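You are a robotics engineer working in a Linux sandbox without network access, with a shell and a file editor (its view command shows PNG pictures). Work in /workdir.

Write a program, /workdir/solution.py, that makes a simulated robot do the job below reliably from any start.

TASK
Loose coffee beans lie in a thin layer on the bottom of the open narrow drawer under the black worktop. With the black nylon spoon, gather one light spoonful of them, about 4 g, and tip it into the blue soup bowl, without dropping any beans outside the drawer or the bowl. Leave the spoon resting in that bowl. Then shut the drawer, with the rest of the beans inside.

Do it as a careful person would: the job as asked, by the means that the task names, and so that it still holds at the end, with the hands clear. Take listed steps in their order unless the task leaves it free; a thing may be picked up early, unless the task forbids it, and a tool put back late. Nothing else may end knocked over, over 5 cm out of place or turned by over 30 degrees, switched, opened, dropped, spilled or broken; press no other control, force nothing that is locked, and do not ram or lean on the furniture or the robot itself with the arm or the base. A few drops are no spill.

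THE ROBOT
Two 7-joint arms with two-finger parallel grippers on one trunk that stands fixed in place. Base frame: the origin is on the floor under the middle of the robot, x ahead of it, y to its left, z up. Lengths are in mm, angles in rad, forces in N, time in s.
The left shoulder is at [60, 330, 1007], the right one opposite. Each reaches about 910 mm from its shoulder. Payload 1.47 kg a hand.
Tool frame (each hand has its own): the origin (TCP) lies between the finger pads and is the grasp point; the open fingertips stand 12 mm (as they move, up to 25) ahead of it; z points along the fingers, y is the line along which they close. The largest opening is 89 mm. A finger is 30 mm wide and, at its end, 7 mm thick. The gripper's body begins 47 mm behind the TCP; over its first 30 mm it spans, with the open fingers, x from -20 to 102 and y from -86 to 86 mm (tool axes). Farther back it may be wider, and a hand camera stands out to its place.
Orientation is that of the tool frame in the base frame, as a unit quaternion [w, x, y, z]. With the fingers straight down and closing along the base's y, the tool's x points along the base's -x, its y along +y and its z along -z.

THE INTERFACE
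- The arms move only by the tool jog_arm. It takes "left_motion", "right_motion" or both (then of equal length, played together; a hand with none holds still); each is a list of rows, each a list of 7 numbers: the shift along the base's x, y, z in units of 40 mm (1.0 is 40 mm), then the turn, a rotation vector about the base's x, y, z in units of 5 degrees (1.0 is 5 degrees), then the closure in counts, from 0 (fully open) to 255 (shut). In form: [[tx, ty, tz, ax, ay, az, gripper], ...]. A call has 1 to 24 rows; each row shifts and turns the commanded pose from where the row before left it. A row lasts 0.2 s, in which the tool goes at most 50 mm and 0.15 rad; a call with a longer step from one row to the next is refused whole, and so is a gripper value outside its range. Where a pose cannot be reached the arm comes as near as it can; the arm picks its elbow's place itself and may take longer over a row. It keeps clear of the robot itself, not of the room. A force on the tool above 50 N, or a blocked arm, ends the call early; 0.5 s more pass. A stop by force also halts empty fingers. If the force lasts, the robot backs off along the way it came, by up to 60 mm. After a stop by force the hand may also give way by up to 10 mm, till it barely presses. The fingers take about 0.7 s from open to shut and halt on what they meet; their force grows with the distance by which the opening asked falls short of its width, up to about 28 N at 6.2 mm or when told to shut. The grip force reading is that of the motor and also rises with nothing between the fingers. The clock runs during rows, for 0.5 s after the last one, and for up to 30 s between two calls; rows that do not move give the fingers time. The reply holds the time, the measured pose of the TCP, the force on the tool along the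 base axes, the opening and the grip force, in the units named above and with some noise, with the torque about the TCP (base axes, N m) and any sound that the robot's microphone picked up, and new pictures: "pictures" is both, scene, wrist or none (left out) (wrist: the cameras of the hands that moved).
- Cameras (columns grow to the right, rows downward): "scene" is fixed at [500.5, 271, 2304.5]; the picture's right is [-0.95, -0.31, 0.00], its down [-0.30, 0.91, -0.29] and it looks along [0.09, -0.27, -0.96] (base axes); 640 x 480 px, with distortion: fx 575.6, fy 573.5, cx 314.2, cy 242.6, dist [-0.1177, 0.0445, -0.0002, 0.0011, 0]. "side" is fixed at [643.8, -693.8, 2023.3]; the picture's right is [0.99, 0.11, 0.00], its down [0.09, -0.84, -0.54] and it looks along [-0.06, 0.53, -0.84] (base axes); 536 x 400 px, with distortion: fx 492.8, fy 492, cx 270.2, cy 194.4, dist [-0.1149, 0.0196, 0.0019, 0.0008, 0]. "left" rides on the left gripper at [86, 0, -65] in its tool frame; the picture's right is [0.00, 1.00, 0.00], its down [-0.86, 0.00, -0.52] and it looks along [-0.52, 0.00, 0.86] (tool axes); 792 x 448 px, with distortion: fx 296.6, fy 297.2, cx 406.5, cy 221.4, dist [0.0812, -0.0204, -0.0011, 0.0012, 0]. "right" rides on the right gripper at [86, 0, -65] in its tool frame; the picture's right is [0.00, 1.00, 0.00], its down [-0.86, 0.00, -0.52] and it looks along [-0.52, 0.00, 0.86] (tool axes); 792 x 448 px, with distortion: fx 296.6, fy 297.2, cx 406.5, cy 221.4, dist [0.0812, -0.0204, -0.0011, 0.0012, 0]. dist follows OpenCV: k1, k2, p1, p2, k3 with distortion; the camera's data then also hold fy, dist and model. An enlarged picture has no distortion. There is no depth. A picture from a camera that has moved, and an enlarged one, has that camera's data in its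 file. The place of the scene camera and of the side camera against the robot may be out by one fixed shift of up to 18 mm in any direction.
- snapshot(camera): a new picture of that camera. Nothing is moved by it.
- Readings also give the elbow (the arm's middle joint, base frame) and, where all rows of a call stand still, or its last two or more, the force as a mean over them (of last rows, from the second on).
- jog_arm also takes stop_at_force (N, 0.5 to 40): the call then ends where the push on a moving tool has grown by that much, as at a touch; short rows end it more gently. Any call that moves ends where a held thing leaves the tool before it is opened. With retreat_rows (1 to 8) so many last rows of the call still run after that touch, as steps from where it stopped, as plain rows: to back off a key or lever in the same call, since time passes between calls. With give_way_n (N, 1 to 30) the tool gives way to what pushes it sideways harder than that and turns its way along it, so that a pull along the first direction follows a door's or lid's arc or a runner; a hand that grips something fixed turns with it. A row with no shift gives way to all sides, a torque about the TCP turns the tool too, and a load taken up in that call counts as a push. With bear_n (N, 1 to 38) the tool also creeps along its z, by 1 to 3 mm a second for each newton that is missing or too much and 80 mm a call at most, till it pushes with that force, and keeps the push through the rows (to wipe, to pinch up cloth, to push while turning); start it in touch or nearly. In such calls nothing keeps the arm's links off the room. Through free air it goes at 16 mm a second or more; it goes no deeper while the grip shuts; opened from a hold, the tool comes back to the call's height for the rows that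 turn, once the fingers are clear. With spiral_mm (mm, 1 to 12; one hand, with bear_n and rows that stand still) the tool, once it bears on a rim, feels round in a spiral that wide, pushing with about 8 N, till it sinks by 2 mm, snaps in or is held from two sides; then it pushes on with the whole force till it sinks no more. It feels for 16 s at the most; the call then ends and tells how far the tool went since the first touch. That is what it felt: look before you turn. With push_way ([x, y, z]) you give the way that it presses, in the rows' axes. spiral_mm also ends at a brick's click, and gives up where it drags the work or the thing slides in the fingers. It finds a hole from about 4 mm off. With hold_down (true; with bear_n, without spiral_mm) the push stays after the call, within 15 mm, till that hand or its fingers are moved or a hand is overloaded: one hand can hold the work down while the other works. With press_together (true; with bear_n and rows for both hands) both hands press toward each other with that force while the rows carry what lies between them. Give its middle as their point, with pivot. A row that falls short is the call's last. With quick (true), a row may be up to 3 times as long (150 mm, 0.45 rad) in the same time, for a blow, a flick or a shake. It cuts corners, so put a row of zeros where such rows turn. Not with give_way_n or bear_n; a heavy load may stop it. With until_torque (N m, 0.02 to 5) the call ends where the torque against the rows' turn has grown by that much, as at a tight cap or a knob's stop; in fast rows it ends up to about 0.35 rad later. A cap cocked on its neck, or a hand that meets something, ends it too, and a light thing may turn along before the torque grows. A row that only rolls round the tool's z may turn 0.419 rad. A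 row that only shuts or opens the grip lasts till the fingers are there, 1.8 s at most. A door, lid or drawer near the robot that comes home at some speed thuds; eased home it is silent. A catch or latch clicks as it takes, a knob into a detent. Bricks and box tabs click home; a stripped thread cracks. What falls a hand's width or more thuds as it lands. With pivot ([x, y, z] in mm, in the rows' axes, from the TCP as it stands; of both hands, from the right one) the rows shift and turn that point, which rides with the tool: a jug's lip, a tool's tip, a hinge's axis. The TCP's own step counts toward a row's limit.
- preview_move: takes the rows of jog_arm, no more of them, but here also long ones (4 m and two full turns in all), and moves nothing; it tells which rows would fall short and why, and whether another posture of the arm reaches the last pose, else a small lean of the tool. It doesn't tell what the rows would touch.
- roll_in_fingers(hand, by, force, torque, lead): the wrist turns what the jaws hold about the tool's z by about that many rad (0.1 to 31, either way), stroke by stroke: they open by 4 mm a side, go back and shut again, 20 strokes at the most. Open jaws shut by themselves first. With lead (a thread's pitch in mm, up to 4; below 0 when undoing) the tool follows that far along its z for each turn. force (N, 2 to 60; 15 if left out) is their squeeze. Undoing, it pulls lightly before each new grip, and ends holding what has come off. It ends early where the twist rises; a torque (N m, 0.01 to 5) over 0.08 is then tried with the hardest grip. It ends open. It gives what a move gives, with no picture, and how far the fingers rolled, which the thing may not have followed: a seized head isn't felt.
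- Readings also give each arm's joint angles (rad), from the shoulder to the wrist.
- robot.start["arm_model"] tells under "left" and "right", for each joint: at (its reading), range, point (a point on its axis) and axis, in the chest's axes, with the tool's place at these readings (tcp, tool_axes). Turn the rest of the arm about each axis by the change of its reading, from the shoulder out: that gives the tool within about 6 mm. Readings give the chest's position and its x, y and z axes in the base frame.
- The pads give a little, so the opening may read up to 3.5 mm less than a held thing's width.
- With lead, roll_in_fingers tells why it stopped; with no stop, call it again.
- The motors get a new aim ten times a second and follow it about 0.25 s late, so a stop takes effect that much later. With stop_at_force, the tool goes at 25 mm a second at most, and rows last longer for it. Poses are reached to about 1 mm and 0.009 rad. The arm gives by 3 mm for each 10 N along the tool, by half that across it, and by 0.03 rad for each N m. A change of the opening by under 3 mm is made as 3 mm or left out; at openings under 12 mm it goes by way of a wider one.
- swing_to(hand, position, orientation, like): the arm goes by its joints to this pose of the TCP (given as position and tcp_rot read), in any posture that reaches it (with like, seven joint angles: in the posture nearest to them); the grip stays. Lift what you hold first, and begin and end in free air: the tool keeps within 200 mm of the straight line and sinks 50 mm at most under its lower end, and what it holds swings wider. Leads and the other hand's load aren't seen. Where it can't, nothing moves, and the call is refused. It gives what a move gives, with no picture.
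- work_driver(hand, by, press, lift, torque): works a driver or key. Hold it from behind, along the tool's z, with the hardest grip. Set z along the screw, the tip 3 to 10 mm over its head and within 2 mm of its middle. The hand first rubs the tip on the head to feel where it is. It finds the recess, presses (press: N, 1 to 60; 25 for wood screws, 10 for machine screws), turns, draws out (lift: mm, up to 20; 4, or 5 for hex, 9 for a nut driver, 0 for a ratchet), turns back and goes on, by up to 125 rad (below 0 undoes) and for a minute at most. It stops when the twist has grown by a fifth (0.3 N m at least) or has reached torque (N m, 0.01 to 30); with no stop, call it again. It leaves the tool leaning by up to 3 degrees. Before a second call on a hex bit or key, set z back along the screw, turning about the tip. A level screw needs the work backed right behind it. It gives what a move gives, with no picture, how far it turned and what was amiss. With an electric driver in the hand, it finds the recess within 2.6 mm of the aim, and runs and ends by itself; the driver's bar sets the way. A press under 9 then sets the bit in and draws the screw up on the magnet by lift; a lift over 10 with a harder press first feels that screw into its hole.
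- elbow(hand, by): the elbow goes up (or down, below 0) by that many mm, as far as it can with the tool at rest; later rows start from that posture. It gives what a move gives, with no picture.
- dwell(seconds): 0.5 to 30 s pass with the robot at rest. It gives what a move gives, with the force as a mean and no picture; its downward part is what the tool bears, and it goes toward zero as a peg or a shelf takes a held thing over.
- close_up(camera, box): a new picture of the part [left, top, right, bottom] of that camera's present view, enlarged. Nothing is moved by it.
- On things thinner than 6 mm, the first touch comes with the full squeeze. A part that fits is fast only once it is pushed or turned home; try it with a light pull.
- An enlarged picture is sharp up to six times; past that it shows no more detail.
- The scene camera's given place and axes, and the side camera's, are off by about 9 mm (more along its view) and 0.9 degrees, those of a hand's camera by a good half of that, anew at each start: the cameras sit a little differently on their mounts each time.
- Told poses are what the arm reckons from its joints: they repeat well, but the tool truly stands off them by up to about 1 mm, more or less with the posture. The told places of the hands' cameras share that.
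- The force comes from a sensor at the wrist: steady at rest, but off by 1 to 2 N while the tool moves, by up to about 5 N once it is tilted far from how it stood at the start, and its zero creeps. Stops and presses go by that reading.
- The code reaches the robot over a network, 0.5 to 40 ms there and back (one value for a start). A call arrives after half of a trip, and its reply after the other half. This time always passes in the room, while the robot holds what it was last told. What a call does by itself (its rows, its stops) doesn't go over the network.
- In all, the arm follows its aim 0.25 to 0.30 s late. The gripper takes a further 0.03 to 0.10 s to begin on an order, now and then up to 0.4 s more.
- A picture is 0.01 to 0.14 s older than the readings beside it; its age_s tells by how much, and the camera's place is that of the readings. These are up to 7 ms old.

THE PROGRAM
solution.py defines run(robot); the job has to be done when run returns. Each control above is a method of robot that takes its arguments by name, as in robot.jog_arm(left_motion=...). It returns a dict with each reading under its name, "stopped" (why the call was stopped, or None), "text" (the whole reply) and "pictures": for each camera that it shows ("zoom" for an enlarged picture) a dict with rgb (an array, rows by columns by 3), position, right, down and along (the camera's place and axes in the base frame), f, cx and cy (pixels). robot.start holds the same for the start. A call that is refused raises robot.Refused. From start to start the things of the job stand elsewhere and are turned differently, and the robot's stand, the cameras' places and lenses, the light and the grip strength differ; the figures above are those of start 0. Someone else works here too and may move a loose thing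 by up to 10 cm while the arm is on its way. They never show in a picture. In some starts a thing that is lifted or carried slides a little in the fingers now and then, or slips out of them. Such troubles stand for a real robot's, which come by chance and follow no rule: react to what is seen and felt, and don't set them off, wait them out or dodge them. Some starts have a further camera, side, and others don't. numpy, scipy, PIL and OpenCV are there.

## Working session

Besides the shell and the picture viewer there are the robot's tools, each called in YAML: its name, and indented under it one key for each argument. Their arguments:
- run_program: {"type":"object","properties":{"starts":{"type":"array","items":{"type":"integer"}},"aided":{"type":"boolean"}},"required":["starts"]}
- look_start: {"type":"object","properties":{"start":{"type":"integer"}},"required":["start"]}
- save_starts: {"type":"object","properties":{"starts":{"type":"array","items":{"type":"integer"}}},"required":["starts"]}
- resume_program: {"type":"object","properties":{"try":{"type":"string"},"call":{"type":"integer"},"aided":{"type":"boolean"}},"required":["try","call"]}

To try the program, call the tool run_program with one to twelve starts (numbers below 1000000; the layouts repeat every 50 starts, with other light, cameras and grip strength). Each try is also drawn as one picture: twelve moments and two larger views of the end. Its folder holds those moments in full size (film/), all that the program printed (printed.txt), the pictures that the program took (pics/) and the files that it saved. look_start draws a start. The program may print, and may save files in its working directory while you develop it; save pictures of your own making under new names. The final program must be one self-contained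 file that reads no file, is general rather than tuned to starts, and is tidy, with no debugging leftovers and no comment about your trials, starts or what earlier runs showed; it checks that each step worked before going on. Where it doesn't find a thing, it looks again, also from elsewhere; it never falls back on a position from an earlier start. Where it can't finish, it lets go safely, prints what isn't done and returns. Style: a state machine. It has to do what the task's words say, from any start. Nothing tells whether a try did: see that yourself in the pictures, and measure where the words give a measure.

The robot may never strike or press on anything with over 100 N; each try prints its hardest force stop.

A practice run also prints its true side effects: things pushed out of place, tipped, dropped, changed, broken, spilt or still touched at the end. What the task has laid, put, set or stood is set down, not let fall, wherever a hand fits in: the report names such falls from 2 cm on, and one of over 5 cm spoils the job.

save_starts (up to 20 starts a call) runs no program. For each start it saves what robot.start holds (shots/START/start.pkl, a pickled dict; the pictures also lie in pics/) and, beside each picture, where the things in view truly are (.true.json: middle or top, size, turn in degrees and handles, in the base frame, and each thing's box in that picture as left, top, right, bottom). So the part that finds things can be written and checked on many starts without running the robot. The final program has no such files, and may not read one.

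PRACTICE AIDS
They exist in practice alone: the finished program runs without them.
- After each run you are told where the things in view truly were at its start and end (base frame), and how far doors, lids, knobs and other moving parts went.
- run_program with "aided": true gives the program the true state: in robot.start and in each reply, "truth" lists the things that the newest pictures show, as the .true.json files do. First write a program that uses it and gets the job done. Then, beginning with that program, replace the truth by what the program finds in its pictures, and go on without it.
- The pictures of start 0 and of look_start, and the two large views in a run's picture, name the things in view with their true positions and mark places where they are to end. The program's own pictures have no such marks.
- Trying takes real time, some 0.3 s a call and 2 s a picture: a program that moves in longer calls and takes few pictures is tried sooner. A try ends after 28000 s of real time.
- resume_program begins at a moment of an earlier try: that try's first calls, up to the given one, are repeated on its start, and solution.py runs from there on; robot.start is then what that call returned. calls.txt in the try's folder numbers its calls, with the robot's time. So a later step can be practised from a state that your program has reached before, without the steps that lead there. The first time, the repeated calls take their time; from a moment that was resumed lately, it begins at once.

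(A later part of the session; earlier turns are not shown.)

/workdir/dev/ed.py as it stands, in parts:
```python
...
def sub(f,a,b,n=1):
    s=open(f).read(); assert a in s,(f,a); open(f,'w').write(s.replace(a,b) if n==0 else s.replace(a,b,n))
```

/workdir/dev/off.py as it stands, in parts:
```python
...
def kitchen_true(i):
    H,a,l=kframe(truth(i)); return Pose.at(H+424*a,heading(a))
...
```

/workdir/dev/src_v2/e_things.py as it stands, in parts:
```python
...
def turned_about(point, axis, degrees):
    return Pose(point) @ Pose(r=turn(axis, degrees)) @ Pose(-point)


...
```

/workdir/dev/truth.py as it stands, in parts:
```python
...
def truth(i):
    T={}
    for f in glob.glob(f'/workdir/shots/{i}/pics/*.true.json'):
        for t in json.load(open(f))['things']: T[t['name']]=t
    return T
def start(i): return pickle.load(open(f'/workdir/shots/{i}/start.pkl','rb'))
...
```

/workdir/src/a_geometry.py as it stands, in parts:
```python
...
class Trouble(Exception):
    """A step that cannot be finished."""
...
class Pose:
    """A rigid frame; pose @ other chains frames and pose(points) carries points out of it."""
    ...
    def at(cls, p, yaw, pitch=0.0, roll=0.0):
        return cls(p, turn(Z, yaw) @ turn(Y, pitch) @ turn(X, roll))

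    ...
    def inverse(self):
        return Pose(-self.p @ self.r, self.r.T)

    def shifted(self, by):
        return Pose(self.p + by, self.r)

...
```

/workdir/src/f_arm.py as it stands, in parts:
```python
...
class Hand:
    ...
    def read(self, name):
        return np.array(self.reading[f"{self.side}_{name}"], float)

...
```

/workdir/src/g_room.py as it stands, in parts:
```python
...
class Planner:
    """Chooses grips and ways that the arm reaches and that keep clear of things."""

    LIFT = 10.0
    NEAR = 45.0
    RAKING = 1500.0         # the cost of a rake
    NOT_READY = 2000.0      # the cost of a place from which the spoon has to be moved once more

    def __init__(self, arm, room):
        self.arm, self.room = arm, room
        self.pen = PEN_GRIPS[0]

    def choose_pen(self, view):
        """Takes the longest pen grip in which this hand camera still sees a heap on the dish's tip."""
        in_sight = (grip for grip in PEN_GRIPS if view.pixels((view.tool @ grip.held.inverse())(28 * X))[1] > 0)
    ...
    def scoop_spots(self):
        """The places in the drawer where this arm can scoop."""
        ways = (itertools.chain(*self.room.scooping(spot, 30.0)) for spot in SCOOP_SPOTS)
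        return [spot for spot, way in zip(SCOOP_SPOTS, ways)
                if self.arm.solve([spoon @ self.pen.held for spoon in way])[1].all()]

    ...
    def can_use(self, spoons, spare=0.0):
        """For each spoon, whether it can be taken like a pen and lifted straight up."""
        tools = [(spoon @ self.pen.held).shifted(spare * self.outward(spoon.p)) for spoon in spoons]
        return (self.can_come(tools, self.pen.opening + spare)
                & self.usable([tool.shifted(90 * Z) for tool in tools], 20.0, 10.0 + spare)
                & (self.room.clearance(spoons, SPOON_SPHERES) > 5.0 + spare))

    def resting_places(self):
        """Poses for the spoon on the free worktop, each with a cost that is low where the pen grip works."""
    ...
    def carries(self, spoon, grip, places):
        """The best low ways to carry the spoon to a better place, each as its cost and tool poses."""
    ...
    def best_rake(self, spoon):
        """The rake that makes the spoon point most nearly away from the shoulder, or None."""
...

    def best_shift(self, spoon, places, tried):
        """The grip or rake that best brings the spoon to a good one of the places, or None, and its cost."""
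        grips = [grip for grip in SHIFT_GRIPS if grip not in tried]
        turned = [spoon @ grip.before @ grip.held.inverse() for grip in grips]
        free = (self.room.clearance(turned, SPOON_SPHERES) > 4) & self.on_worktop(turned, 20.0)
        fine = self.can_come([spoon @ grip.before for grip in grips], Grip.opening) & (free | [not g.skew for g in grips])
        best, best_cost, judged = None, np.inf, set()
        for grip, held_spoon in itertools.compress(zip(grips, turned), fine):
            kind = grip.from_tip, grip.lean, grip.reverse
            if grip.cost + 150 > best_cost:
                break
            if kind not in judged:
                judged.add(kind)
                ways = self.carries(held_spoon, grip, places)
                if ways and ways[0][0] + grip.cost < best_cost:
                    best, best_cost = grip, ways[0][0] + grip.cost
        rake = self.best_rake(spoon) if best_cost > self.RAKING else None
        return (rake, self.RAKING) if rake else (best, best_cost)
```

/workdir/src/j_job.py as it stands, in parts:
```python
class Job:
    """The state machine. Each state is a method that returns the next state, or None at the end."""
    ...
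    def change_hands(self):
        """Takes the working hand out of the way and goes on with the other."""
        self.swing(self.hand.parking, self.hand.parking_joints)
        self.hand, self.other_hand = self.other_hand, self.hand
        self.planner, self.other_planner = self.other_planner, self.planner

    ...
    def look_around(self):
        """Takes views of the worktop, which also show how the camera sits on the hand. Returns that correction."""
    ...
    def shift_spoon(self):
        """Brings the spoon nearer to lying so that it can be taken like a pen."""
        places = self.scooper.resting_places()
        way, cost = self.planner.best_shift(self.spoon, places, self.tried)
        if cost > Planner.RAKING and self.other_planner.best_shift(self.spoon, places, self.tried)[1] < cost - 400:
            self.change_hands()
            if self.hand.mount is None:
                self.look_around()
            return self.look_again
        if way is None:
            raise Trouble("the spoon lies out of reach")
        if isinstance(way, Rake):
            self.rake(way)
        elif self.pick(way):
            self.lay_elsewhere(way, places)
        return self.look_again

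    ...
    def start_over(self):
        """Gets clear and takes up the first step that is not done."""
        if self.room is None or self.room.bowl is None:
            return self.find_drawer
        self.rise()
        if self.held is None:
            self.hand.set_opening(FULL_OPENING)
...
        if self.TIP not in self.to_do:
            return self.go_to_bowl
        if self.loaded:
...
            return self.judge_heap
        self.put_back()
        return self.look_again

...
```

```bash
cd /workdir && cat >> dev/ed.py <<'E'

def cut(f,a,b,new):
    s=open(f).read(); i=s.index(a); j=s.index(b,i) if b else len(s); open(f,'w').write(s[:i]+new+s[j:])
J='src/j_job.py'; G='src/g_room.py'; F='src/f_arm.py'; A='src/a_geometry.py'; TH='src/e_things.py'
E
cat > /tmp/e.py <<'E'
exec(open('dev/ed.py').read())
sub(G,'''    RAKING = 1500.0         # the cost of a rake
''','')
sub(G,'def best_shift(self, spoon, places, tried):','def best_shift(self, spoon, places, tried, rake_cost):')
sub(G,'''        rake = self.best_rake(spoon) if best_cost > self.RAKING else None
        return (rake, self.RAKING) if rake else (best, best_cost)''','''        rake = self.best_rake(spoon) if best_cost > rake_cost else None
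        return (rake, rake_cost) if rake else (best, best_cost)


def plan_shift(scooper, helper, spoon, places, tried):
    """Which planner's hand is to shift the spoon next, and how. The helper does it where it does much better."""
    way, cost = scooper.best_shift(spoon, places, tried, Planner.NOT_READY)
    if cost > Planner.NOT_READY:
        helping, helping_cost = helper.best_shift(spoon, places, tried, 3 * Planner.NOT_READY)
        if helping_cost < cost - 400:
            return helper, helping
    return scooper, way''')
cut(J,'        way, cost = self.planner.best_shift','        if isinstance(way, Rake)','''        helper = self.other_planner if self.planner is self.scooper else self.planner
        planner, way = plan_shift(self.scooper, helper, self.spoon, places, self.tried)
        if way is None:
            raise Trouble("the spoon lies out of reach")
        if planner is not self.planner:
            self.change_hands()
        if self.hand.mount is None:
            self.look_around()
''')
sub(J,'if self.room is None or self.room.bowl is None:','if self.room.bowl is None:')
E
python3 /tmp/e.py; python3 dev/build.py dev/x1.py
cat > dev/t5.py <<'E'
exec(open('dev/off.py').read())
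class R: pass
def true_spoon(i):
    sp=truth(i)['nylon spoon']; return Pose.at(sp['centre'],sp['yaw']+90)@Pose([100,0,4])
def setup(i,K=None,bowl=None):
    r=R(); r.start=start(i); j=Job(r); j.room.kitchen=K or kitchen_true(i)
    j.room.bowl=np.array(truth(i)['soup bowl']['centre'])*[1,1,0]+[0,0,971] if bowl is None else K([*bowl,971])
    P,H=j.other_planner,j.planner
    if len(P.scoop_spots())<min(len(H.scoop_spots()),2): P,H=H,P
    return P,H,P.resting_places()
side=lambda P:'LR'[int(P.arm.shoulder[1]<0)]
def solve(P,H,places,S):
    K=P.room.kitchen; t=time.time(); at=lambda S:'(%d %d %d)'%(*(K.inverse()@S)([-100,0,0])[:2],(K.inverse()@S).yaw); out=side(P)+str(len(P.scoop_spots()))+at(S)
    for n in range(5):
        if P.can_use([S])[0]: out+=' PEN'; break
        Q,g=plan_shift(P,H,S,places,[])
        if g is None: out+=' NONE'; break
        if isinstance(g,Rake): S=S@turned_about(g.pivot,Z,g.angle); out+=' |%s rake %d/%d '%(side(Q),g.angle,g.pivot[0])+at(S); continue
        c,way=Q.carries(S@g.before@g.held.inverse(),g,places)[0]
        S=(way[-1]@g.held.inverse()).shifted(-10*Z)
        out+=' |%s %d %d %d %d '%(side(Q),g.from_tip,g.lean,g.reverse,g.skew)+at(S)
    return out+' %.1fs'%(time.time()-t)
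if __name__=='__main__':
    if len(sys.argv)==1:
        for i in range(30):
            r=solve(*setup(i),true_spoon(i))
            if r[:2]!='L4' or 'R' in r or r.count('|')>1 or 'PEN' not in r: print(i,r)
    else:
        rng=np.random.default_rng(int(sys.argv[1]))
        for n in range(14):
            K=Pose.at([-527+rng.uniform(-40,40),600+rng.uniform(-80,60),0],-45+rng.uniform(-7,7)).inverse(); j=rng.integers(30); k=kitchen_true(j).inverse()
            S=K@k@true_spoon(j); b=k(truth(j)['soup bowl']['centre'])[:2]; P,H,pl=setup(20,K,b)
            print(K.inverse()(P.arm.shoulder)[:2].round(),'bowl',int(np.linalg.norm((P.room.bowl-P.arm.shoulder)[:2])),'ready',(pl[1]<2000).sum(),solve(P,H,pl,S)[:130])
E
python3 dev/t5.py > /tmp/o1 & python3 dev/t5.py 1; wait; cat /tmp/o1
```

```text
1548 lines
[-740.  395.] bowl 1001 ready 70 R4(259 285 51) |L 125 25 180 14 (150 339 0) PEN 1.1s
[-710.  289.] bowl 854 ready 59 R4(126 469 -106) |R rake 34/-165 (165 470 -71) |L 125 0 0 0 (150 479 0) PEN 2.3s
[-756.  345.] bowl 923 ready 38 R4(132 504 36) |R 125 55 0 0 (99 479 14) PEN 1.2s
[-695.  277.] bowl 861 ready 97 R4(202 464 8) |R 175 35 0 0 (150 480 14) PEN 0.6s
[-758.  326.] bowl 929 ready 42 R4(69 251 -84) |R rake 35/-165 (105 266 -49) |R 150 55 0 0 (99 270 -14) PEN 1.2s
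[-724.  270.] bowl 938 ready 57 R4(291 428 -106) |L 125 0 0 0 (150 409 0) PEN 3.1s
[-702.  292.] bowl 871 ready 92 R4(202 464 8) |R 150 45 0 0 (150 480 14) PEN 0.6s
[-715.  331.] bowl 865 ready 66 R4(126 469 -106) |R rake 51/-37 (73 460 -54) |R 150 35 0 14 (149 479 0) PEN 1.1s
[-744.  379.] bowl 988 ready 63 R4(42 307 82) |R rake -63/-165 (95 264 19) PEN 0.3s
[-700.  348.] bowl 888 ready 88 R4(231 496 -51) |L 125 0 0 0 (150 480 0) PEN 1.2s
[-219.  718.] bowl 654 ready 334 L2(225 350 95) |L 125 0 0 0 (199 340 -29) PEN 0.6s
[-728.  318.] bowl 886 ready 80 R4(293 468 89) |L 125 15 180 0 (150 479 14) PEN 1.6s
[-687.  266.] bowl 857 ready 130 R4(183 259 -176) |R rake 76/-165 (236 198 -100) |L 150 15 0 0 (199 200 -14) PEN 4.0s
[-740.  367.] bowl 911 ready 61 R4(329 404 -25) |L 125 0 0 0 (149 410 0) PEN 1.0s
4 L4(135 408 -150) |L rake 83/-37 (57 434 -67) |L 125 45 0 0 (100 410 -45) PEN 2.3s
20 R4(265 352 -58) |L 125 0 0 0 (150 339 0) PEN 1.1s
```

```bash
cd /workdir && ls && ls dev runs | tail -80 && wc -l solution.py src/*.py
```

```text
dev
pics
runs
shots
solution.py
src
start0
summ.py
006_start6
007_start6
008_start6
009_start6
010_start6
011_start6
012_start0
012_start1
012_start11
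012_start12
012_start13
012_start15
012_start16
012_start19
012_start2
012_start5
012_start8
012_start9
014_start12
015_start12
015_start6
016_start0
016_start1
016_start12
016_start13
016_start2
016_start3
016_start4
016_start5
016_start6
016_start8
018_start6
019_start4
020_start54
020_start57
021_start53
021_start56
021_start61
022_start107
022_start109
022_start110
022_start111
023_start100
023_start101
023_start102
023_start103
023_start104
023_start105
023_start114
023_start115
023_start116
023_start117
023_start118
023_start119
024_start150
024_start151
024_start152
024_start153
024_start154
024_start155
024_start156
024_start158
024_start162
024_start163
024_start164
024_start165
025_start15
026_start10
026_start15
026_start8
027_start20
027_start21
027_start22
027_start23
027_start24
027_start25
027_start26
027_start27
027_start28
027_start29
  1548 solution.py
   121 src/a_geometry.py
    84 src/b_view.py
    58 src/c_drawer.py
    50 src/d_calib.py
   192 src/e_things.py
   154 src/f_arm.py
   240 src/g_room.py
   553 src/j_job.py
  3000 total
```

```bash
cd /workdir && cat src/j_job.py
```

```text
class Job:
    """The state machine. Each state is a method that returns the next state, or None at the end."""

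    MOST_VISITS = 14
    WORKTOP_AREA = ((0, 520), (-140, 800))
    LAY_STYLES = ((24, 133), (22, 133), (20, 131), (18, 128), (16, 124), (13, 118), (9, 112))   # pitch, length inside
    PUSH_STYLES = ((65, -22, 30), (75, -45, 38), (80, -65, 48), (65, -10, 20), (65, 20, 20))    # y, twist and lean
    TIP, LAY, SHUT = "tip the beans into the bowl", "leave the spoon in the bowl", "shut the drawer"

    def __init__(self, robot):
        self.robot = robot
        self.room = Room()
        self.hand, self.other_hand = (Hand(robot, side) for side in ("right", "left"))
        self.planner, self.other_planner = (Planner(hand.arm, self.room) for hand in (self.hand, self.other_hand))
        self.scooper = None     # the planner of the hand that is to scoop
        self.drawer_view = None
        self.views = []         # the newest views of the worktop
        self.spoon = None       # its pose where it was last seen lying
        self.held = None        # the tool's pose in the frame of the spoon, while that is held
        self.tried = []         # grips that did not work
        self.scoops = 0
        self.stroke = 18.0      # how far the spoon is pushed along the drawer's bottom
        self.loaded = False
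        self.heaps_judged = 0
        self.shed_pitch = 0.0
        self.push_style = None
        self.to_do = [self.TIP, self.LAY, self.SHUT]

    def run(self):
        state, visits = self.begin, Counter()
        answers_to_trouble = iter((self.start_over, self.start_over, self.give_up))
        while state is not None:
            visits[state.__name__] += 1
            try:
                if visits[state.__name__] > self.MOST_VISITS:
                    raise Trouble("too many tries")
                state = state()
            except SpoonLost:
                print("The spoon has slipped out of the fingers.")
                state = self.recover
            except (Trouble, self.robot.Refused) as reason:
                print(f"Trouble in {state.__name__}: {reason}")
                state = next(answers_to_trouble, None)
        if self.to_do:
            print(f"Not done: {', '.join(self.to_do)}.")

    # ---- moving and looking

    def go(self, goal, **options):
        stopped = self.hand.move(goal, **options)
        if stopped:
            raise Trouble(stopped)

    def travel(self, goal):
        """Swings the empty hand to a pose in free air, by way of a high one if things are in between."""
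        def clear(a, b):
            poses = self.hand.arm.poses(np.linspace(a, b, 20))
            gaps = self.room.clearance(poses, hand_spheres(FULL_OPENING))
            heights = [pose.p[2] for pose in poses]
            return gaps.min() >= min(gaps[0], gaps[-1], 45) - 5 and min(heights) >= min(heights[0], heights[-1]) - 15

        joints, reached = self.hand.arm.solve([goal])
        if not reached[0]:
            raise Trouble("a pose is out of reach")
        if not clear(self.hand.read("joint angles"), joints[0]):
            outward = self.planner.outward((goal.p + self.hand.aim.p) / 2)
            high = Pose.at(self.hand.arm.shoulder + 500 * outward + 220 * Z, heading(outward)) @ pinch(0, 30)
            self.swing(high, self.hand.arm.solve([high])[0][0])
        self.swing(goal, joints[0])

    def swing(self, goal, joints):
        """A long swing is made in parts, so that it keeps to the way that was checked."""
        start = self.hand.read("joint angles")
        postures = np.linspace(start, joints, int(np.abs(joints - start).max() / 1.3) + 2)[1:]
        for pose, posture in zip(self.hand.arm.poses(postures)[:-1] + [goal], postures):
            stopped = self.hand.swing(pose, posture)
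            if stopped:
                raise Trouble(stopped)

    def change_hands(self):
        """Takes the working hand out of the way and goes on with the other."""
        self.swing(self.hand.parking, self.hand.parking_joints)
        self.hand, self.other_hand = self.other_hand, self.hand
        self.planner, self.other_planner = self.other_planner, self.planner

    def look_at(self, target, height=320.0, twist=0.0):
        """A view of the target from as nearly above it as the arm can get."""
        outward = self.planner.outward(target)
        distance = (target - self.hand.arm.shoulder) @ outward
        tools = []
        for most in range(730, 440, -40):
            camera = target - max(distance - most, 0) * outward + height * Z
            along = unit(target - camera)
            right = unit(np.cross(along, turn(Z, twist) @ outward))
            axes = np.column_stack([right, np.cross(along, right), along]) @ CAMERA_AXES
            tools.append(Pose(camera - axes @ CAMERA_PLACE, axes))
        fine = self.planner.usable(tools, FULL_OPENING, 40.0)
        if not fine.any():
            raise Trouble("no place to look from")
        self.travel(tools[fine.argmax()])
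        self.hand.wait()
        return self.hand.look()

    def look_around(self):
        """Takes views of the worktop, which also show how the camera sits on the hand. Returns that correction."""
        self.views = [self.look_at(self.worktop(x, y), height, twist) for x, y, height, twist in
                      ((130, 80, 320, -20), (110, 320, 280, 45), (210, 400, 340, 0))]
        correction = calibrate(self.views, self.room.kitchen)
        self.hand.mount = (self.hand.mount or Pose()) @ correction
        for view in self.views:
            view.camera = view.camera @ correction
        self.planner.choose_pen(self.views[0])
        return correction

    def fixed_views(self):
        return [View(self.robot.snapshot(camera=name)["pictures"][name])
                for name in ("scene", "side") if name in self.robot.start["pictures"]]

    def worktop(self, x, y):
        return self.room.kitchen([x, y, WORKTOP_Z])

    def bowl_moved(self, view):
        """Updates the bowl's place if the view shows it, and tells whether it has changed."""
        before, bowl = self.room.bowl, find_bowl(view, self.room.kitchen)
        if bowl is not None:
            self.room.bowl = bowl
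        return bowl is not None and (before is None or np.linalg.norm(bowl - before) > 8)

    # ---- finding things

    def begin(self):
        self.change_hands()
        return self.find_drawer

    def find_drawer(self):
        def guesses():
            yield from sorted((spot_drawer(view) for view in self.fixed_views()), key=lambda guess: -guess[1])
            for y in (-100, 150):
                yield spot_drawer(self.look_at(np.array([430.0, y, DRAWER_WALL_Z]), 520.0, 50.0))

        for rough, score in guesses():
            self.room.kitchen = rough @ Pose(USUAL_OPENING * X)
            if score < 0.55:
                continue
            if len(self.planner.scoop_spots()) < min(len(self.other_planner.scoop_spots()), 2):
                self.change_hands()
            self.scooper = self.planner
            target = rough([150, 0, DRAWER_WALL_Z])
            self.drawer_view = self.look_at(target, 350.0, wrap(rough.yaw - heading(self.planner.outward(target))))
            drawer = measure_drawer(self.drawer_view, spot_drawer(self.drawer_view)[0] @ Pose(15 * X))
            if drawer is not None:
                self.room.kitchen = drawer @ Pose(USUAL_OPENING * X)
                return self.survey
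        raise Trouble("the open drawer was not found")

    def survey(self):
        """Measures the drawer and the worktop's edge, now with the camera's true pose."""
        self.drawer_view.camera = self.drawer_view.camera @ self.look_around()
        drawer = measure_drawer(self.drawer_view, self.room.kitchen @ Pose(self.room.drawer_x * X))
        kitchen = drawer and (measure_worktop(self.views, drawer)
                              or measure_worktop([self.look_at(self.worktop(20, 400))], drawer))
        if kitchen is None:
            raise Trouble("the drawer and the worktop's edge could not be measured")
        self.room.kitchen, self.room.drawer_x = kitchen, kitchen.inverse()(drawer.p)[0]
        return self.find_bowl

    def find_bowl(self):
        def views():
            yield from self.views
            for view in self.fixed_views():
                guess = find_bowl(view, self.room.kitchen)
                if guess is not None:
                    yield self.look_at(guess, 280.0)
            for y in (0, 200, 400):
                yield self.look_at(self.worktop(130, y))

        if any(self.bowl_moved(view) for view in views()):
            return self.find_spoon
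        raise Trouble("the blue bowl was not found")

    def find_spoon(self):
        def search(view):
            return find_spoon(view, self.room.kitchen, WORKTOP_Z + SPOON_HEIGHT, self.WORKTOP_AREA)

        def guesses():
            yield from sorted(map(search, self.views), key=lambda fit: -fit.whole)[:1]
            yield from (Fit(fit.pose, min(fit.whole, 0.5)) for fit in map(search, self.fixed_views()))
            for x, y in ((210, 400), (60, 250), (60, 600), (330, 450), (180, 720), (200, 0)):
                yield search(self.look_at(self.worktop(x, y)))

        for fit in guesses():
            for twist in (0, 40):
                if 0.3 < fit.whole < 0.6:
                    fit = search(self.look_at(fit.pose(-X * SPOON_LENGTH / 2), 290.0, twist))
            if fit.whole >= 0.6:
                self.spoon, self.views = fit.pose, []
                return self.take_spoon if self.scooper.can_use([fit.pose])[0] else self.shift_spoon
        raise Trouble("the spoon was not found on the worktop")

    def look_again(self):
        """Takes a new view of where the spoon should lie."""
        self.hand.set_opening(FULL_OPENING)
        self.views = [self.look_at(self.spoon(-X * SPOON_LENGTH / 2), 300.0)]
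        self.bowl_moved(self.views[0])
        return self.find_spoon

    # ---- picking up the spoon

    def come_down(self, way):
        """Brings the fingertips down to the worktop for a grip or rake, checking that nothing has moved."""
        hand = self.hand
        self.travel(self.planner.approach(self.spoon @ way.before))
        for near in (False, True):
            view = hand.look()
            fit = fit_spoon(view, self.spoon, LYING_MOVES)
            if self.bowl_moved(view) or fit.visible < 0.42:
                if near:
                    self.back_off()
                return False
            self.spoon = fit.pose
            tool = fit.pose @ way.before
            hand.order_opening(way.opening)
            self.go(tool.shifted(7 * Z) if near else backed(tool, Planner.NEAR), speed=50 if near else 110)

        shortening = -fingertip_shortening(way.opening) * tool.r[2, 2]
        touch_z = tool.p[2] - FINGERTIP_GAP - shortening
        for _ in range(2):
            if hand.aim.p[2] > touch_z + 2.5:
                hand.feel((touch_z - 3.5 - hand.aim.p[2]) * Z, 3.5, 1.0)
        if hand.aim.p[2] > touch_z + 3.5:
            self.back_off()
            return False
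        hand.follow([hand.aim.shifted((max(touch_z - 1.5 - hand.aim.p[2], 0) + shortening + FINGERTIP_GAP) * Z)])
        return True

    def pick(self, grip):
        """Shuts on the handle and lifts the spoon a little. Returns whether that worked."""
        if self.come_down(grip):
            self.hand.shut_gently()
            if abs(self.hand.opening - handle_width(grip.from_tip)) < 4:
                self.held = grip.held
                self.spoon = self.carried
                self.carry(self.spoon.shifted(Planner.LIFT * Z), speed=25)
                return True
            self.let_go()
        self.tried.append(grip)
        return False

    def let_go(self):
        self.held = None
        self.hand.set_opening(Grip.opening)
        self.back_off()

    def back_off(self):
        approach = self.planner.approach(self.hand.aim)
        self.hand.move(backed(self.hand.aim, 20.0).shifted(14 * Z), speed=60)
        self.hand.move(approach)

    def carry(self, spoon, speed=110.0, spin=24.0):
        """Moves the held spoon to this pose."""
        self.check_hold(self.hand.move(spoon @ self.held, speed, spin, about=self.held.inverse()))

    def check_hold(self, stopped=None):
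        if stopped:
            self.hand.wait()
        if self.hand.opening < 4:
            raise SpoonLost()
        if stopped:
            raise Trouble(stopped)

    @property
    def carried(self):
        return self.hand.aim @ self.held.inverse()

    def shift_spoon(self):
        """Brings the spoon nearer to lying so that it can be taken like a pen."""
        places = self.scooper.resting_places()
        helper = self.other_planner if self.planner is self.scooper else self.planner
        planner, way = plan_shift(self.scooper, helper, self.spoon, places, self.tried)
        if way is None:
            raise Trouble("the spoon lies out of reach")
        if planner is not self.planner:
            self.change_hands()
        if self.hand.mount is None:
            self.look_around()
        if isinstance(way, Rake):
            self.rake(way)
        elif self.pick(way):
            self.lay_elsewhere(way, places)
        return self.look_again

    def rake(self, rake):
        if self.come_down(rake):
            tools = rake.stroke(self.spoon)[0]
            rise = self.hand.aim.p[2] - tools[0].p[2] + 0.4
            self.hand.follow([tool.shifted(rise * Z) for tool in tools[1:]], stop_at_force=10)
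            self.hand.follow([self.hand.aim.shifted(8 * unit(tools[-2].p - tools[-1].p) + 8 * Z)])
            self.back_off()

    def lay_elsewhere(self, grip, places):
        ways = (way for _, way in self.planner.carries(self.spoon, grip, places))
        way = next(filter(self.hand.can_follow, ways), None)
        if way is None:
            self.tried.append(grip)
        else:
            self.check_hold(self.hand.move(way[-1], about=grip.held.inverse() @ Pose(-X * SPOON_LENGTH / 2)))
        self.carry(self.carried.shifted((0.5 - Planner.LIFT) * Z), speed=15)
        self.spoon = self.carried
        self.let_go()

    def take_spoon(self):
        if self.planner is not self.scooper:
            self.change_hands()
        if not self.pick(self.planner.pen):
            return self.look_again
        self.look_at_dish()
        self.carry(self.carried.shifted((CARRY_Z - self.carried.p[2]) * Z), speed=70)
        return self.go_to_drawer if self.TIP in self.to_do else self.go_to_bowl

    def look_at_dish(self):
        """Sees how the held spoon now sits in the fingers, and returns the areas of the beans on it."""
        picture = self.robot.start["pictures"][self.hand.side]
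        half = 0.62 * picture["f"]
        view = self.hand.look([picture["cx"] - half, 0, picture["cx"] + half, picture["cy"] + 0.1 * picture["f"]])
        self.check_hold()
        spoon = fit_held_spoon(view, view.tool @ self.held.inverse(), self.loaded)
        self.held = spoon.inverse() @ view.tool
        return bean_areas(view, spoon)

    # ---- the beans

    def go_to_drawer(self):
        """Takes the spoon along the worktop and then out over the drawer."""
        corner = self.room.kitchen([50, 70, CARRY_Z])
        self.carry(Pose.at(corner, heading(self.planner.outward(corner))) @ Pose(X * SPOON_LENGTH / 2))
        self.carry(self.room.at(-40, 0, CARRY_Z))
        self.look_at_dish()
        self.carry(self.room.at(-120, 0, 850, 12))
        return self.scoop

    def scoop(self):
        spots = self.planner.scoop_spots() or SCOOP_SPOTS[:1]
        down, up = self.room.scooping(spots[self.scoops % len(spots)], self.stroke)
        self.carry(down[0])
        for part in (down[1:], up):
            self.check_hold(self.hand.follow([spoon @ self.held for spoon in part]))
        self.loaded, self.shed_pitch = True, 10.0
        self.scoops += 1
        return self.judge_heap

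    def judge_heap(self):
        """Measures the heap over the drawer, clear of the bowl and with the dark worktop behind it."""
        bowl_x, bowl_y, _ = self.room.kitchen.inverse()(self.room.bowl)
        lane = np.copysign(30, -bowl_y) if np.hypot(bowl_x, bowl_y) < 120 else 0.0
        back = max(BOWL_RADIUS + 30 - np.hypot(bowl_x + 28, bowl_y - lane), 0)
        self.carry(self.room.at(-28 - back, lane, WORKTOP_Z + 40 + back), 50, 10)
        excess = heap_grams(self.look_at_dish()[0]) - WANTED_GRAMS
        self.heaps_judged += 1
        if abs(excess) < 0.6 + 0.06 * self.heaps_judged:
            self.carry(self.room.at(-28 - back, lane, CARRY_Z), 45, 10)
            return self.go_to_bowl
        if excess > 0:
            self.shed_pitch = min(self.shed_pitch + 2 + 2.2 * excess, 40)
            return self.shed
        self.stroke = min(self.stroke - 4 * excess, 55)
        self.carry(self.room.at(-70, 0, 830, 8), 70)
        return self.scoop

    def shed(self):
        """Lets some beans roll off the tip, low over the layer."""
        self.carry(self.room.at(-60, 0, 825, 6), 70)
        self.carry(self.room.at(-100, 0, 785, self.shed_pitch), 50, 10)
        self.carry(self.room.at(-60, 0, 825), 50, 12)
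        return self.judge_heap

    def at_bowl(self, beyond, z, pitch=CARRY_PITCH, roll=0.0):
        """The spoon pointing away from the shoulder, its tip so far beyond the bowl's middle."""
        outward = self.planner.outward(self.room.bowl)
        return Pose.at(self.room.bowl * [1, 1, 0] + beyond * outward + z * Z, heading(outward), pitch, roll)

    def first_in_reach(self, spoons):
        """The first of these poses of the held spoon that the arm can come down to."""
        for spoon in spoons:
            if self.hand.can_follow([spoon.shifted(12 * Z) @ self.held, spoon @ self.held]):
                return spoon
        raise Trouble("the bowl is out of reach")

    def go_to_bowl(self):
        """Carries the spoon over the bowl and makes sure that the bowl is still there."""
        def views():
            yield self.hand.look()
            self.carry(self.at_bowl(-60, CARRY_Z + 110), 45, 10)
            yield self.hand.look()
            yield from self.fixed_views()

        self.carry(self.at_bowl(0, CARRY_Z), 45, 10)
        for count, view in enumerate(views()):
            if find_bowl(view, self.room.kitchen) is not None:
                if self.bowl_moved(view) or count:
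                    return self.go_to_bowl
                return self.tip if self.TIP in self.to_do else self.lay_spoon
        raise Trouble("the bowl is no longer to be seen")

    def tip(self):
        """Lowers the dish under the rim and rolls it over to the side that has more room."""
        if self.look_at_dish()[0] < WANTED_AREA / 2:
            print("The beans have left the spoon on the way to the bowl.")
            return self.go_to_drawer
        lowered = self.first_in_reach(self.at_bowl(2 * pitch - 27, BOWL_RIM_Z + 14 - 1.25 * pitch, pitch)
                                      for pitch in (16, 12, 8))
        self.carry(lowered, 35, 10)

        def rolling(roll):
            return [lowered @ Pose(r=turn(X, angle)) @ self.held for angle in np.linspace(0, roll, 7)[1:]]

        def lack_of_room(roll):
            return max(30 - self.room.clearance(rolling(roll), hand_spheres(20)[8:]).min(), 0)

        for roll in sorted((65, -65), key=lack_of_room):
            if self.hand.can_follow(rolling(roll)):
                self.carry(lowered @ Pose(r=turn(X, roll)), 70, 22)
                self.carry(lowered)
                self.loaded = False
                if self.look_at_dish()[1] < 100:
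                    self.to_do.remove(self.TIP)
                    return self.lay_spoon
        raise Trouble("the beans stay on the spoon")

    def lay_spoon(self):
        """Lets go with the handle on the rim and the dish as low in the bowl as the arm reaches."""
        def leaning(pitch, inside):
            spoon = self.at_bowl(2 - BOWL_RADIUS, BOWL_RIM_Z + 9, pitch) @ Pose(inside * X)
            return spoon.shifted(max(BOWL_RIM_Z + 3 - (spoon @ self.held)(FINGER_CORNER)[2], 0) * Z)

        laid = self.first_in_reach(itertools.starmap(leaning, self.LAY_STYLES))
        self.carry(laid.shifted(12 * Z), 50)
        self.carry(laid, 12)
        self.let_go()
        return self.check_spoon

    def check_spoon(self):
        self.hand.set_opening(FULL_OPENING)
        for twist in (0, 35):
            self.views = [self.look_at(self.at_bowl(-40, BOWL_RIM_Z).p, 260.0, twist)]
            self.bowl_moved(self.views[0])
            if handle_on_rim(self.views[0], self.room.bowl):
                self.to_do.remove(self.LAY)
                return self.go_to_front
        return self.find_spoon

    # ---- the drawer

    def pushing(self, x, style=PUSH_STYLES[0]):
        """The tool with its shut fingertips at this x, beside the knob; it levels out towards the worktop."""
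        y, twist, lean = (np.interp(x, [-300, -60], ends) for ends in zip(style, (65, -22, 72)))
        axes = pinch(0, lean, twist).r
        tips = grid([-15, 15], [-7, 7], [25]).reshape(-1, 3) @ axes.T
        return self.room.kitchen @ Pose([x, y, 815] - tips[tips[:, 0].argmax()], axes)

    def go_to_front(self):
        """Comes down between the robot and the drawer's front, with a hand and in a style that have room there."""
        start = self.room.drawer_x - PANEL_DEPTH - 25
        high = self.pushing(start + 80).shifted(280 * Z + 40 * Y)
        if self.hand.arm.solve([high])[1][0]:
            self.travel(high)
            self.hand.order_opening(0.0)
            for style in self.PUSH_STYLES:
                way = [self.pushing(x, style) for x in np.linspace(start, PANEL_SHUT_X + 14, 14)]
                above = way[0].shifted(130 * Z)
                if self.hand.can_follow([self.hand.aim.towards(above, 0.5), above, above.shifted(-65 * Z), *way]):
                    self.go(above)
                    self.go(way[0])
                    self.push_style = style
                    return self.push_drawer
        self.change_hands()
        return self.go_to_front

    def push_drawer(self):
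        xs = np.arange(self.room.drawer_x - PANEL_DEPTH - 20, -50, 4.5)
        stopped = self.hand.follow([self.pushing(x, self.push_style) for x in xs], stop_at_force=40)
        if stopped:
            raise Trouble(stopped)
        return self.ease_home

    def ease_home(self):
        """Pushes the last stretch slowly, and harder only where the drawer halts short of the cabinet's front."""
        inward = self.room.kitchen.r[:, 0]

        def gap():
            return (self.pushing(PANEL_SHUT_X).p - self.hand.pose.p) @ inward

        home = any(self.hand.feel((max(gap(), 0) + 14) * inward, force, 1.8) and gap() < 4 and force > 8
                   for force in (8, 16, 28, 38))
        self.hand.move(self.hand.aim.shifted(-150 * inward + 40 * Z))
        if not home:
            raise Trouble("the drawer does not go home")
        self.to_do.remove(self.SHUT)
        return None

    # ---- when something goes wrong

    def rise(self):
        """Lifts the hand, and what it holds, clear of the drawer and the bowl."""
        lowest = self.hand.aim(FINGER_CORNER) if self.held is None else self.carried.p
        way = max(CARRY_Z - lowest[2], 0) * Z - 25 * self.planner.outward(lowest)
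        self.hand.move(self.hand.aim.shifted(way), speed=45)

    def recover(self):
        """Looks for the spoon under the place where it slipped out."""
        self.spoon = Pose.at(self.carried.p * [1, 1, 0] + (WORKTOP_Z + SPOON_HEIGHT) * Z, self.carried.yaw)
        self.held, self.loaded = None, False
        self.rise()
        return self.look_again if self.TIP in self.to_do else self.check_spoon

    def start_over(self):
        """Gets clear and takes up the first step that is not done."""
        if self.room.bowl is None:
            return self.find_drawer
        self.rise()
        if self.held is None:
            self.hand.set_opening(FULL_OPENING)
            return self.find_spoon if self.LAY in self.to_do else self.go_to_front
        if self.TIP not in self.to_do:
            return self.go_to_bowl
        if self.loaded:
            self.carry(self.room.at(-55, 0, CARRY_Z), 45, 10)
            return self.judge_heap
        self.put_back()
        return self.look_again

    def put_back(self):
        """Lays the spoon down where it was taken."""
        self.carry(self.spoon.shifted((CARRY_Z - self.spoon.p[2]) * Z))
        self.carry(self.spoon.shifted(20 * Z), 60)
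        self.hand.feel(-20 * Z, 4.0, 2.0)
        self.let_go()

    def give_up(self):
        """Pours back the beans and puts down the spoon, if the hand holds them."""
        if self.held is not None:
            self.rise()
            if self.loaded:
                self.carry(self.room.at(-55, 0, CARRY_Z), 45, 10)
                self.carry(self.room.at(-60, 0, 825), 70)
                self.carry(self.room.at(-100, 0, 785, 55), 50, 12)
                self.carry(self.room.at(-60, 0, 850, 12))
                self.rise()
            self.put_back()
        return None


def run(robot):
    Job(robot).run()
```

run_program:
  starts: [70,215,205,71]

```text
start 70: the program ran to its end; ended at 69 s after 61 calls; force stops 0; side effects: none; picture: runs/029_start70/film.png
truly, at the start (base frame, mm): nylon spoon middle [748.0, 387.0, 919.0], turned -101.0 degrees; narrow cabinet drawer middle [684.0, -199.0, 767.0], slid to 420.0 (shut 0.0, open 430.0); soup bowl middle [767.0, 113.0, 943.0], turned 104.0 degrees
truly, at the end (base frame, mm): nylon spoon middle [748.0, 387.0, 919.0], turned -101.0 degrees; narrow cabinet drawer middle [684.0, -199.0, 767.0], slid to 420.0 (shut 0.0, open 430.0); soup bowl middle [767.0, 113.0, 943.0], turned 104.0 degrees; dishwasher cycle button middle [603.0, 116.0, 812.0], slid to -0.0 (shut 0.0, open 2.0); dishwasher dry button middle [625.0, 95.0, 805.0], slid to -0.0 (shut 0.0, open 2.0); dishwasher start button middle [649.0, 72.0, 805.0], slid to -0.0 (shut 0.0, open 2.0)
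truly, parts that move: narrow cabinet drawer slides from 0 (shut) to 430 (open) mm: 420 at the start, 420 to 420 on the way, 420 at the end; dishwasher start button slides from 0 (shut) to 2 (open) mm: -0 at the start, -0 to -0 on the way, -0 at the end; dishwasher dry button slides from 0 (shut) to 2 (open) mm: -0 at the start, -0 to -0 on the way, -0 at the end; dishwasher cycle button slides from 0 (shut) to 2 (open) mm: -0 at the start, -0 to -0 on the way, -0 at the end; front left burner knob turns from 0 (shut) to 200 (open) degrees: 0 at the start, 0 to 0 on the way, 0 at the end
Trouble in survey: the drawer and the worktop's edge could not be measured
Trouble in survey: the drawer and the worktop's edge could not be measured
Trouble in survey: the drawer and the worktop's edge could not be measured
Not done: tip the beans into the bowl, leave the spoon in the bowl, shut the drawer.
ind_drawer survey t=69 wall=234

start 215: the program ran to its end; ended at 159 s after 82 calls; force stops 0; side effects: none; picture: runs/029_start215/film.png
truly, at the start (base frame, mm): nylon spoon middle [905.0, 200.0, 919.0], turned -110.0 degrees; narrow cabinet drawer middle [408.0, -252.0, 767.0], slid to 420.0 (shut 0.0, open 430.0); soup bowl middle [729.0, -150.0, 943.0], turned -64.0 degrees
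truly, at the end (base frame, mm): nylon spoon middle [690.0, -121.0, 963.0], turned -127.0 degrees; narrow cabinet drawer middle [826.0, -213.0, 767.0], slid to -0.0 (shut 0.0, open 430.0); soup bowl middle [729.0, -150.0, 943.0], turned -64.0 degrees; dishwasher start button middle [563.0, -26.0, 805.0], slid to -0.0 (shut 0.0, open 2.0); dishwasher dry button middle [559.0, 8.0, 805.0], slid to -0.0 (shut 0.0, open 2.0); dishwasher cycle button middle [557.0, 38.0, 812.0], slid to -0.0 (shut 0.0, open 2.0); front left burner knob middle [594.0, -576.0, 842.0], turned to 0.0 degrees (shut 0.0, open 200.0); sign slider middle [538.0, 176.0, 599.0], slid to -0.0 (shut 0.0, open 88.0)
truly, parts that move: narrow cabinet drawer slides from 0 (shut) to 430 (open) mm: 420 at the start, -0 to 420 on the way, -0 at the end; dishwasher cycle button slides from 0 (shut) to 2 (open) mm: -0 at the start, -0 to -0 on the way, -0 at the end; dishwasher dry button slides from 0 (shut) to 2 (open) mm: -0 at the start, -0 to -0 on the way, -0 at the end; dishwasher start button slides from 0 (shut) to 2 (open) mm: -0 at the start, -0 to -0 on the way, -0 at the end; front left burner knob turns from 0 (shut) to 200 (open) degrees: 0 at the start, 0 to 0 on the way, 0 at the end; foil box lid turns from 0 (shut) to 130 (open) degrees: 58 at the start, 58 to 58 on the way, 58 at the end; sign slider slides from 0 (shut) to 88 (open) mm: -0 at the start, -0 to -0 on the way, -0 at the end; narrow cabinet door turns from 0 (shut) to 100 (open) degrees: 0 at the start, 0 to 0 on the way, 0 at the end
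 take drawer scoop END t=159 wall=683

start 205: the program ran to its end; ended at 216 s after 102 calls; force stops 0; side effects: none; picture: runs/029_start205/film.png
truly, at the start (base frame, mm): nylon spoon middle [481.0, 574.0, 919.0], turned 5.0 degrees; narrow cabinet drawer middle [456.0, 137.0, 767.0], slid to 420.0 (shut 0.0, open 430.0); soup bowl middle [714.0, 290.0, 943.0], turned 40.0 degrees
truly, at the end (base frame, mm): nylon spoon middle [665.0, 295.0, 964.0], turned -92.0 degrees; narrow cabinet drawer middle [760.0, 427.0, 767.0], slid to -0.0 (shut 0.0, open 430.0); soup bowl middle [714.0, 290.0, 943.0], turned 40.0 degrees; dishwasher start button middle [437.0, 410.0, 805.0], slid to -0.0 (shut 0.0, open 2.0); dishwasher dry button middle [413.0, 434.0, 805.0], slid to -0.0 (shut 0.0, open 2.0); dishwasher cycle button middle [393.0, 456.0, 812.0], slid to -0.0 (shut 0.0, open 2.0); front left burner knob middle [802.0, -2.0, 842.0], turned to 0.0 degrees (shut 0.0, open 200.0); sign slider middle [292.0, 553.0, 599.0], slid to -0.0 (shut 0.0, open 88.0)
truly, parts that move: narrow cabinet drawer slides from 0 (shut) to 430 (open) mm: 420 at the start, -0 to 420 on the way, -0 at the end; dishwasher cycle button slides from 0 (shut) to 2 (open) mm: -0 at the start, -0 to -0 on the way, -0 at the end; dishwasher dry button slides from 0 (shut) to 2 (open) mm: -0 at the start, -0 to -0 on the way, -0 at the end; dishwasher start button slides from 0 (shut) to 2 (open) mm: -0 at the start, -0 to -0 on the way, -0 at the end; front left burner knob turns from 0 (shut) to 200 (open) degrees: 0 at the start, 0 to 0 on the way, 0 at the end; foil box lid turns from 0 (shut) to 130 (open) degrees: 58 at the start, 58 to 58 on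 the way, 58 at the end; sign slider slides from 0 (shut) to 88 (open) mm: -0 at the start, -0 to -0 on the way, -0 at the end; back left burner knob turns from 0 (shut) to 200 (open) degrees: 0 at the start, 0 to 0 on the way, 0 at the end
 take drawer scoop shed shed scoop shed END t=216 wall=843

start 71: the program ran to its end; ended at 193 s after 103 calls; force stops 0; side effects: none; picture: runs/029_start71/film.png
truly, at the start (base frame, mm): nylon spoon middle [738.0, 243.0, 919.0], turned 38.0 degrees; narrow cabinet drawer middle [410.0, -240.0, 767.0], slid to 420.0 (shut 0.0, open 430.0); soup bowl middle [810.0, -73.0, 943.0], turned 177.0 degrees
truly, at the end (base frame, mm): nylon spoon middle [768.0, -50.0, 964.0], turned -117.0 degrees; narrow cabinet drawer middle [829.0, -210.0, 767.0], slid to -0.0 (shut 0.0, open 430.0); soup bowl middle [810.0, -73.0, 943.0], turned 177.0 degrees; front left burner knob middle [589.0, -567.0, 842.0], turned to 0.0 degrees (shut 0.0, open 200.0); sign slider middle [548.0, 185.0, 599.0], slid to -0.0 (shut 0.0, open 88.0)
truly, parts that move: narrow cabinet drawer slides from 0 (shut) to 430 (open) mm: 420 at the start, -0 to 420 on the way, -0 at the end; dishwasher cycle button slides from 0 (shut) to 2 (open) mm: -0 at the start, -0 to -0 on the way, -0 at the end; dishwasher dry button slides from 0 (shut) to 2 (open) mm: -0 at the start, -0 to -0 on the way, -0 at the end; dishwasher start button slides from 0 (shut) to 2 (open) mm: -0 at the start, -0 to -0 on the way, -0 at the end; front left burner knob turns from 0 (shut) to 200 (open) degrees: 0 at the start, 0 to 0 on the way, 0 at the end; foil box lid turns from 0 (shut) to 130 (open) degrees: 58 at the start, 58 to 58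 on the way, 58 at the end; sign slider slides from 0 (shut) to 88 (open) mm: -0 at the start, -0 to -0 on the way, -0 at the end; narrow cabinet door turns from 0 (shut) to 100 (open) degrees: 0 at the start, 0 to 0 on the way, 0 at the end
 shift L take drawer scoop END t=193 wall=765
```

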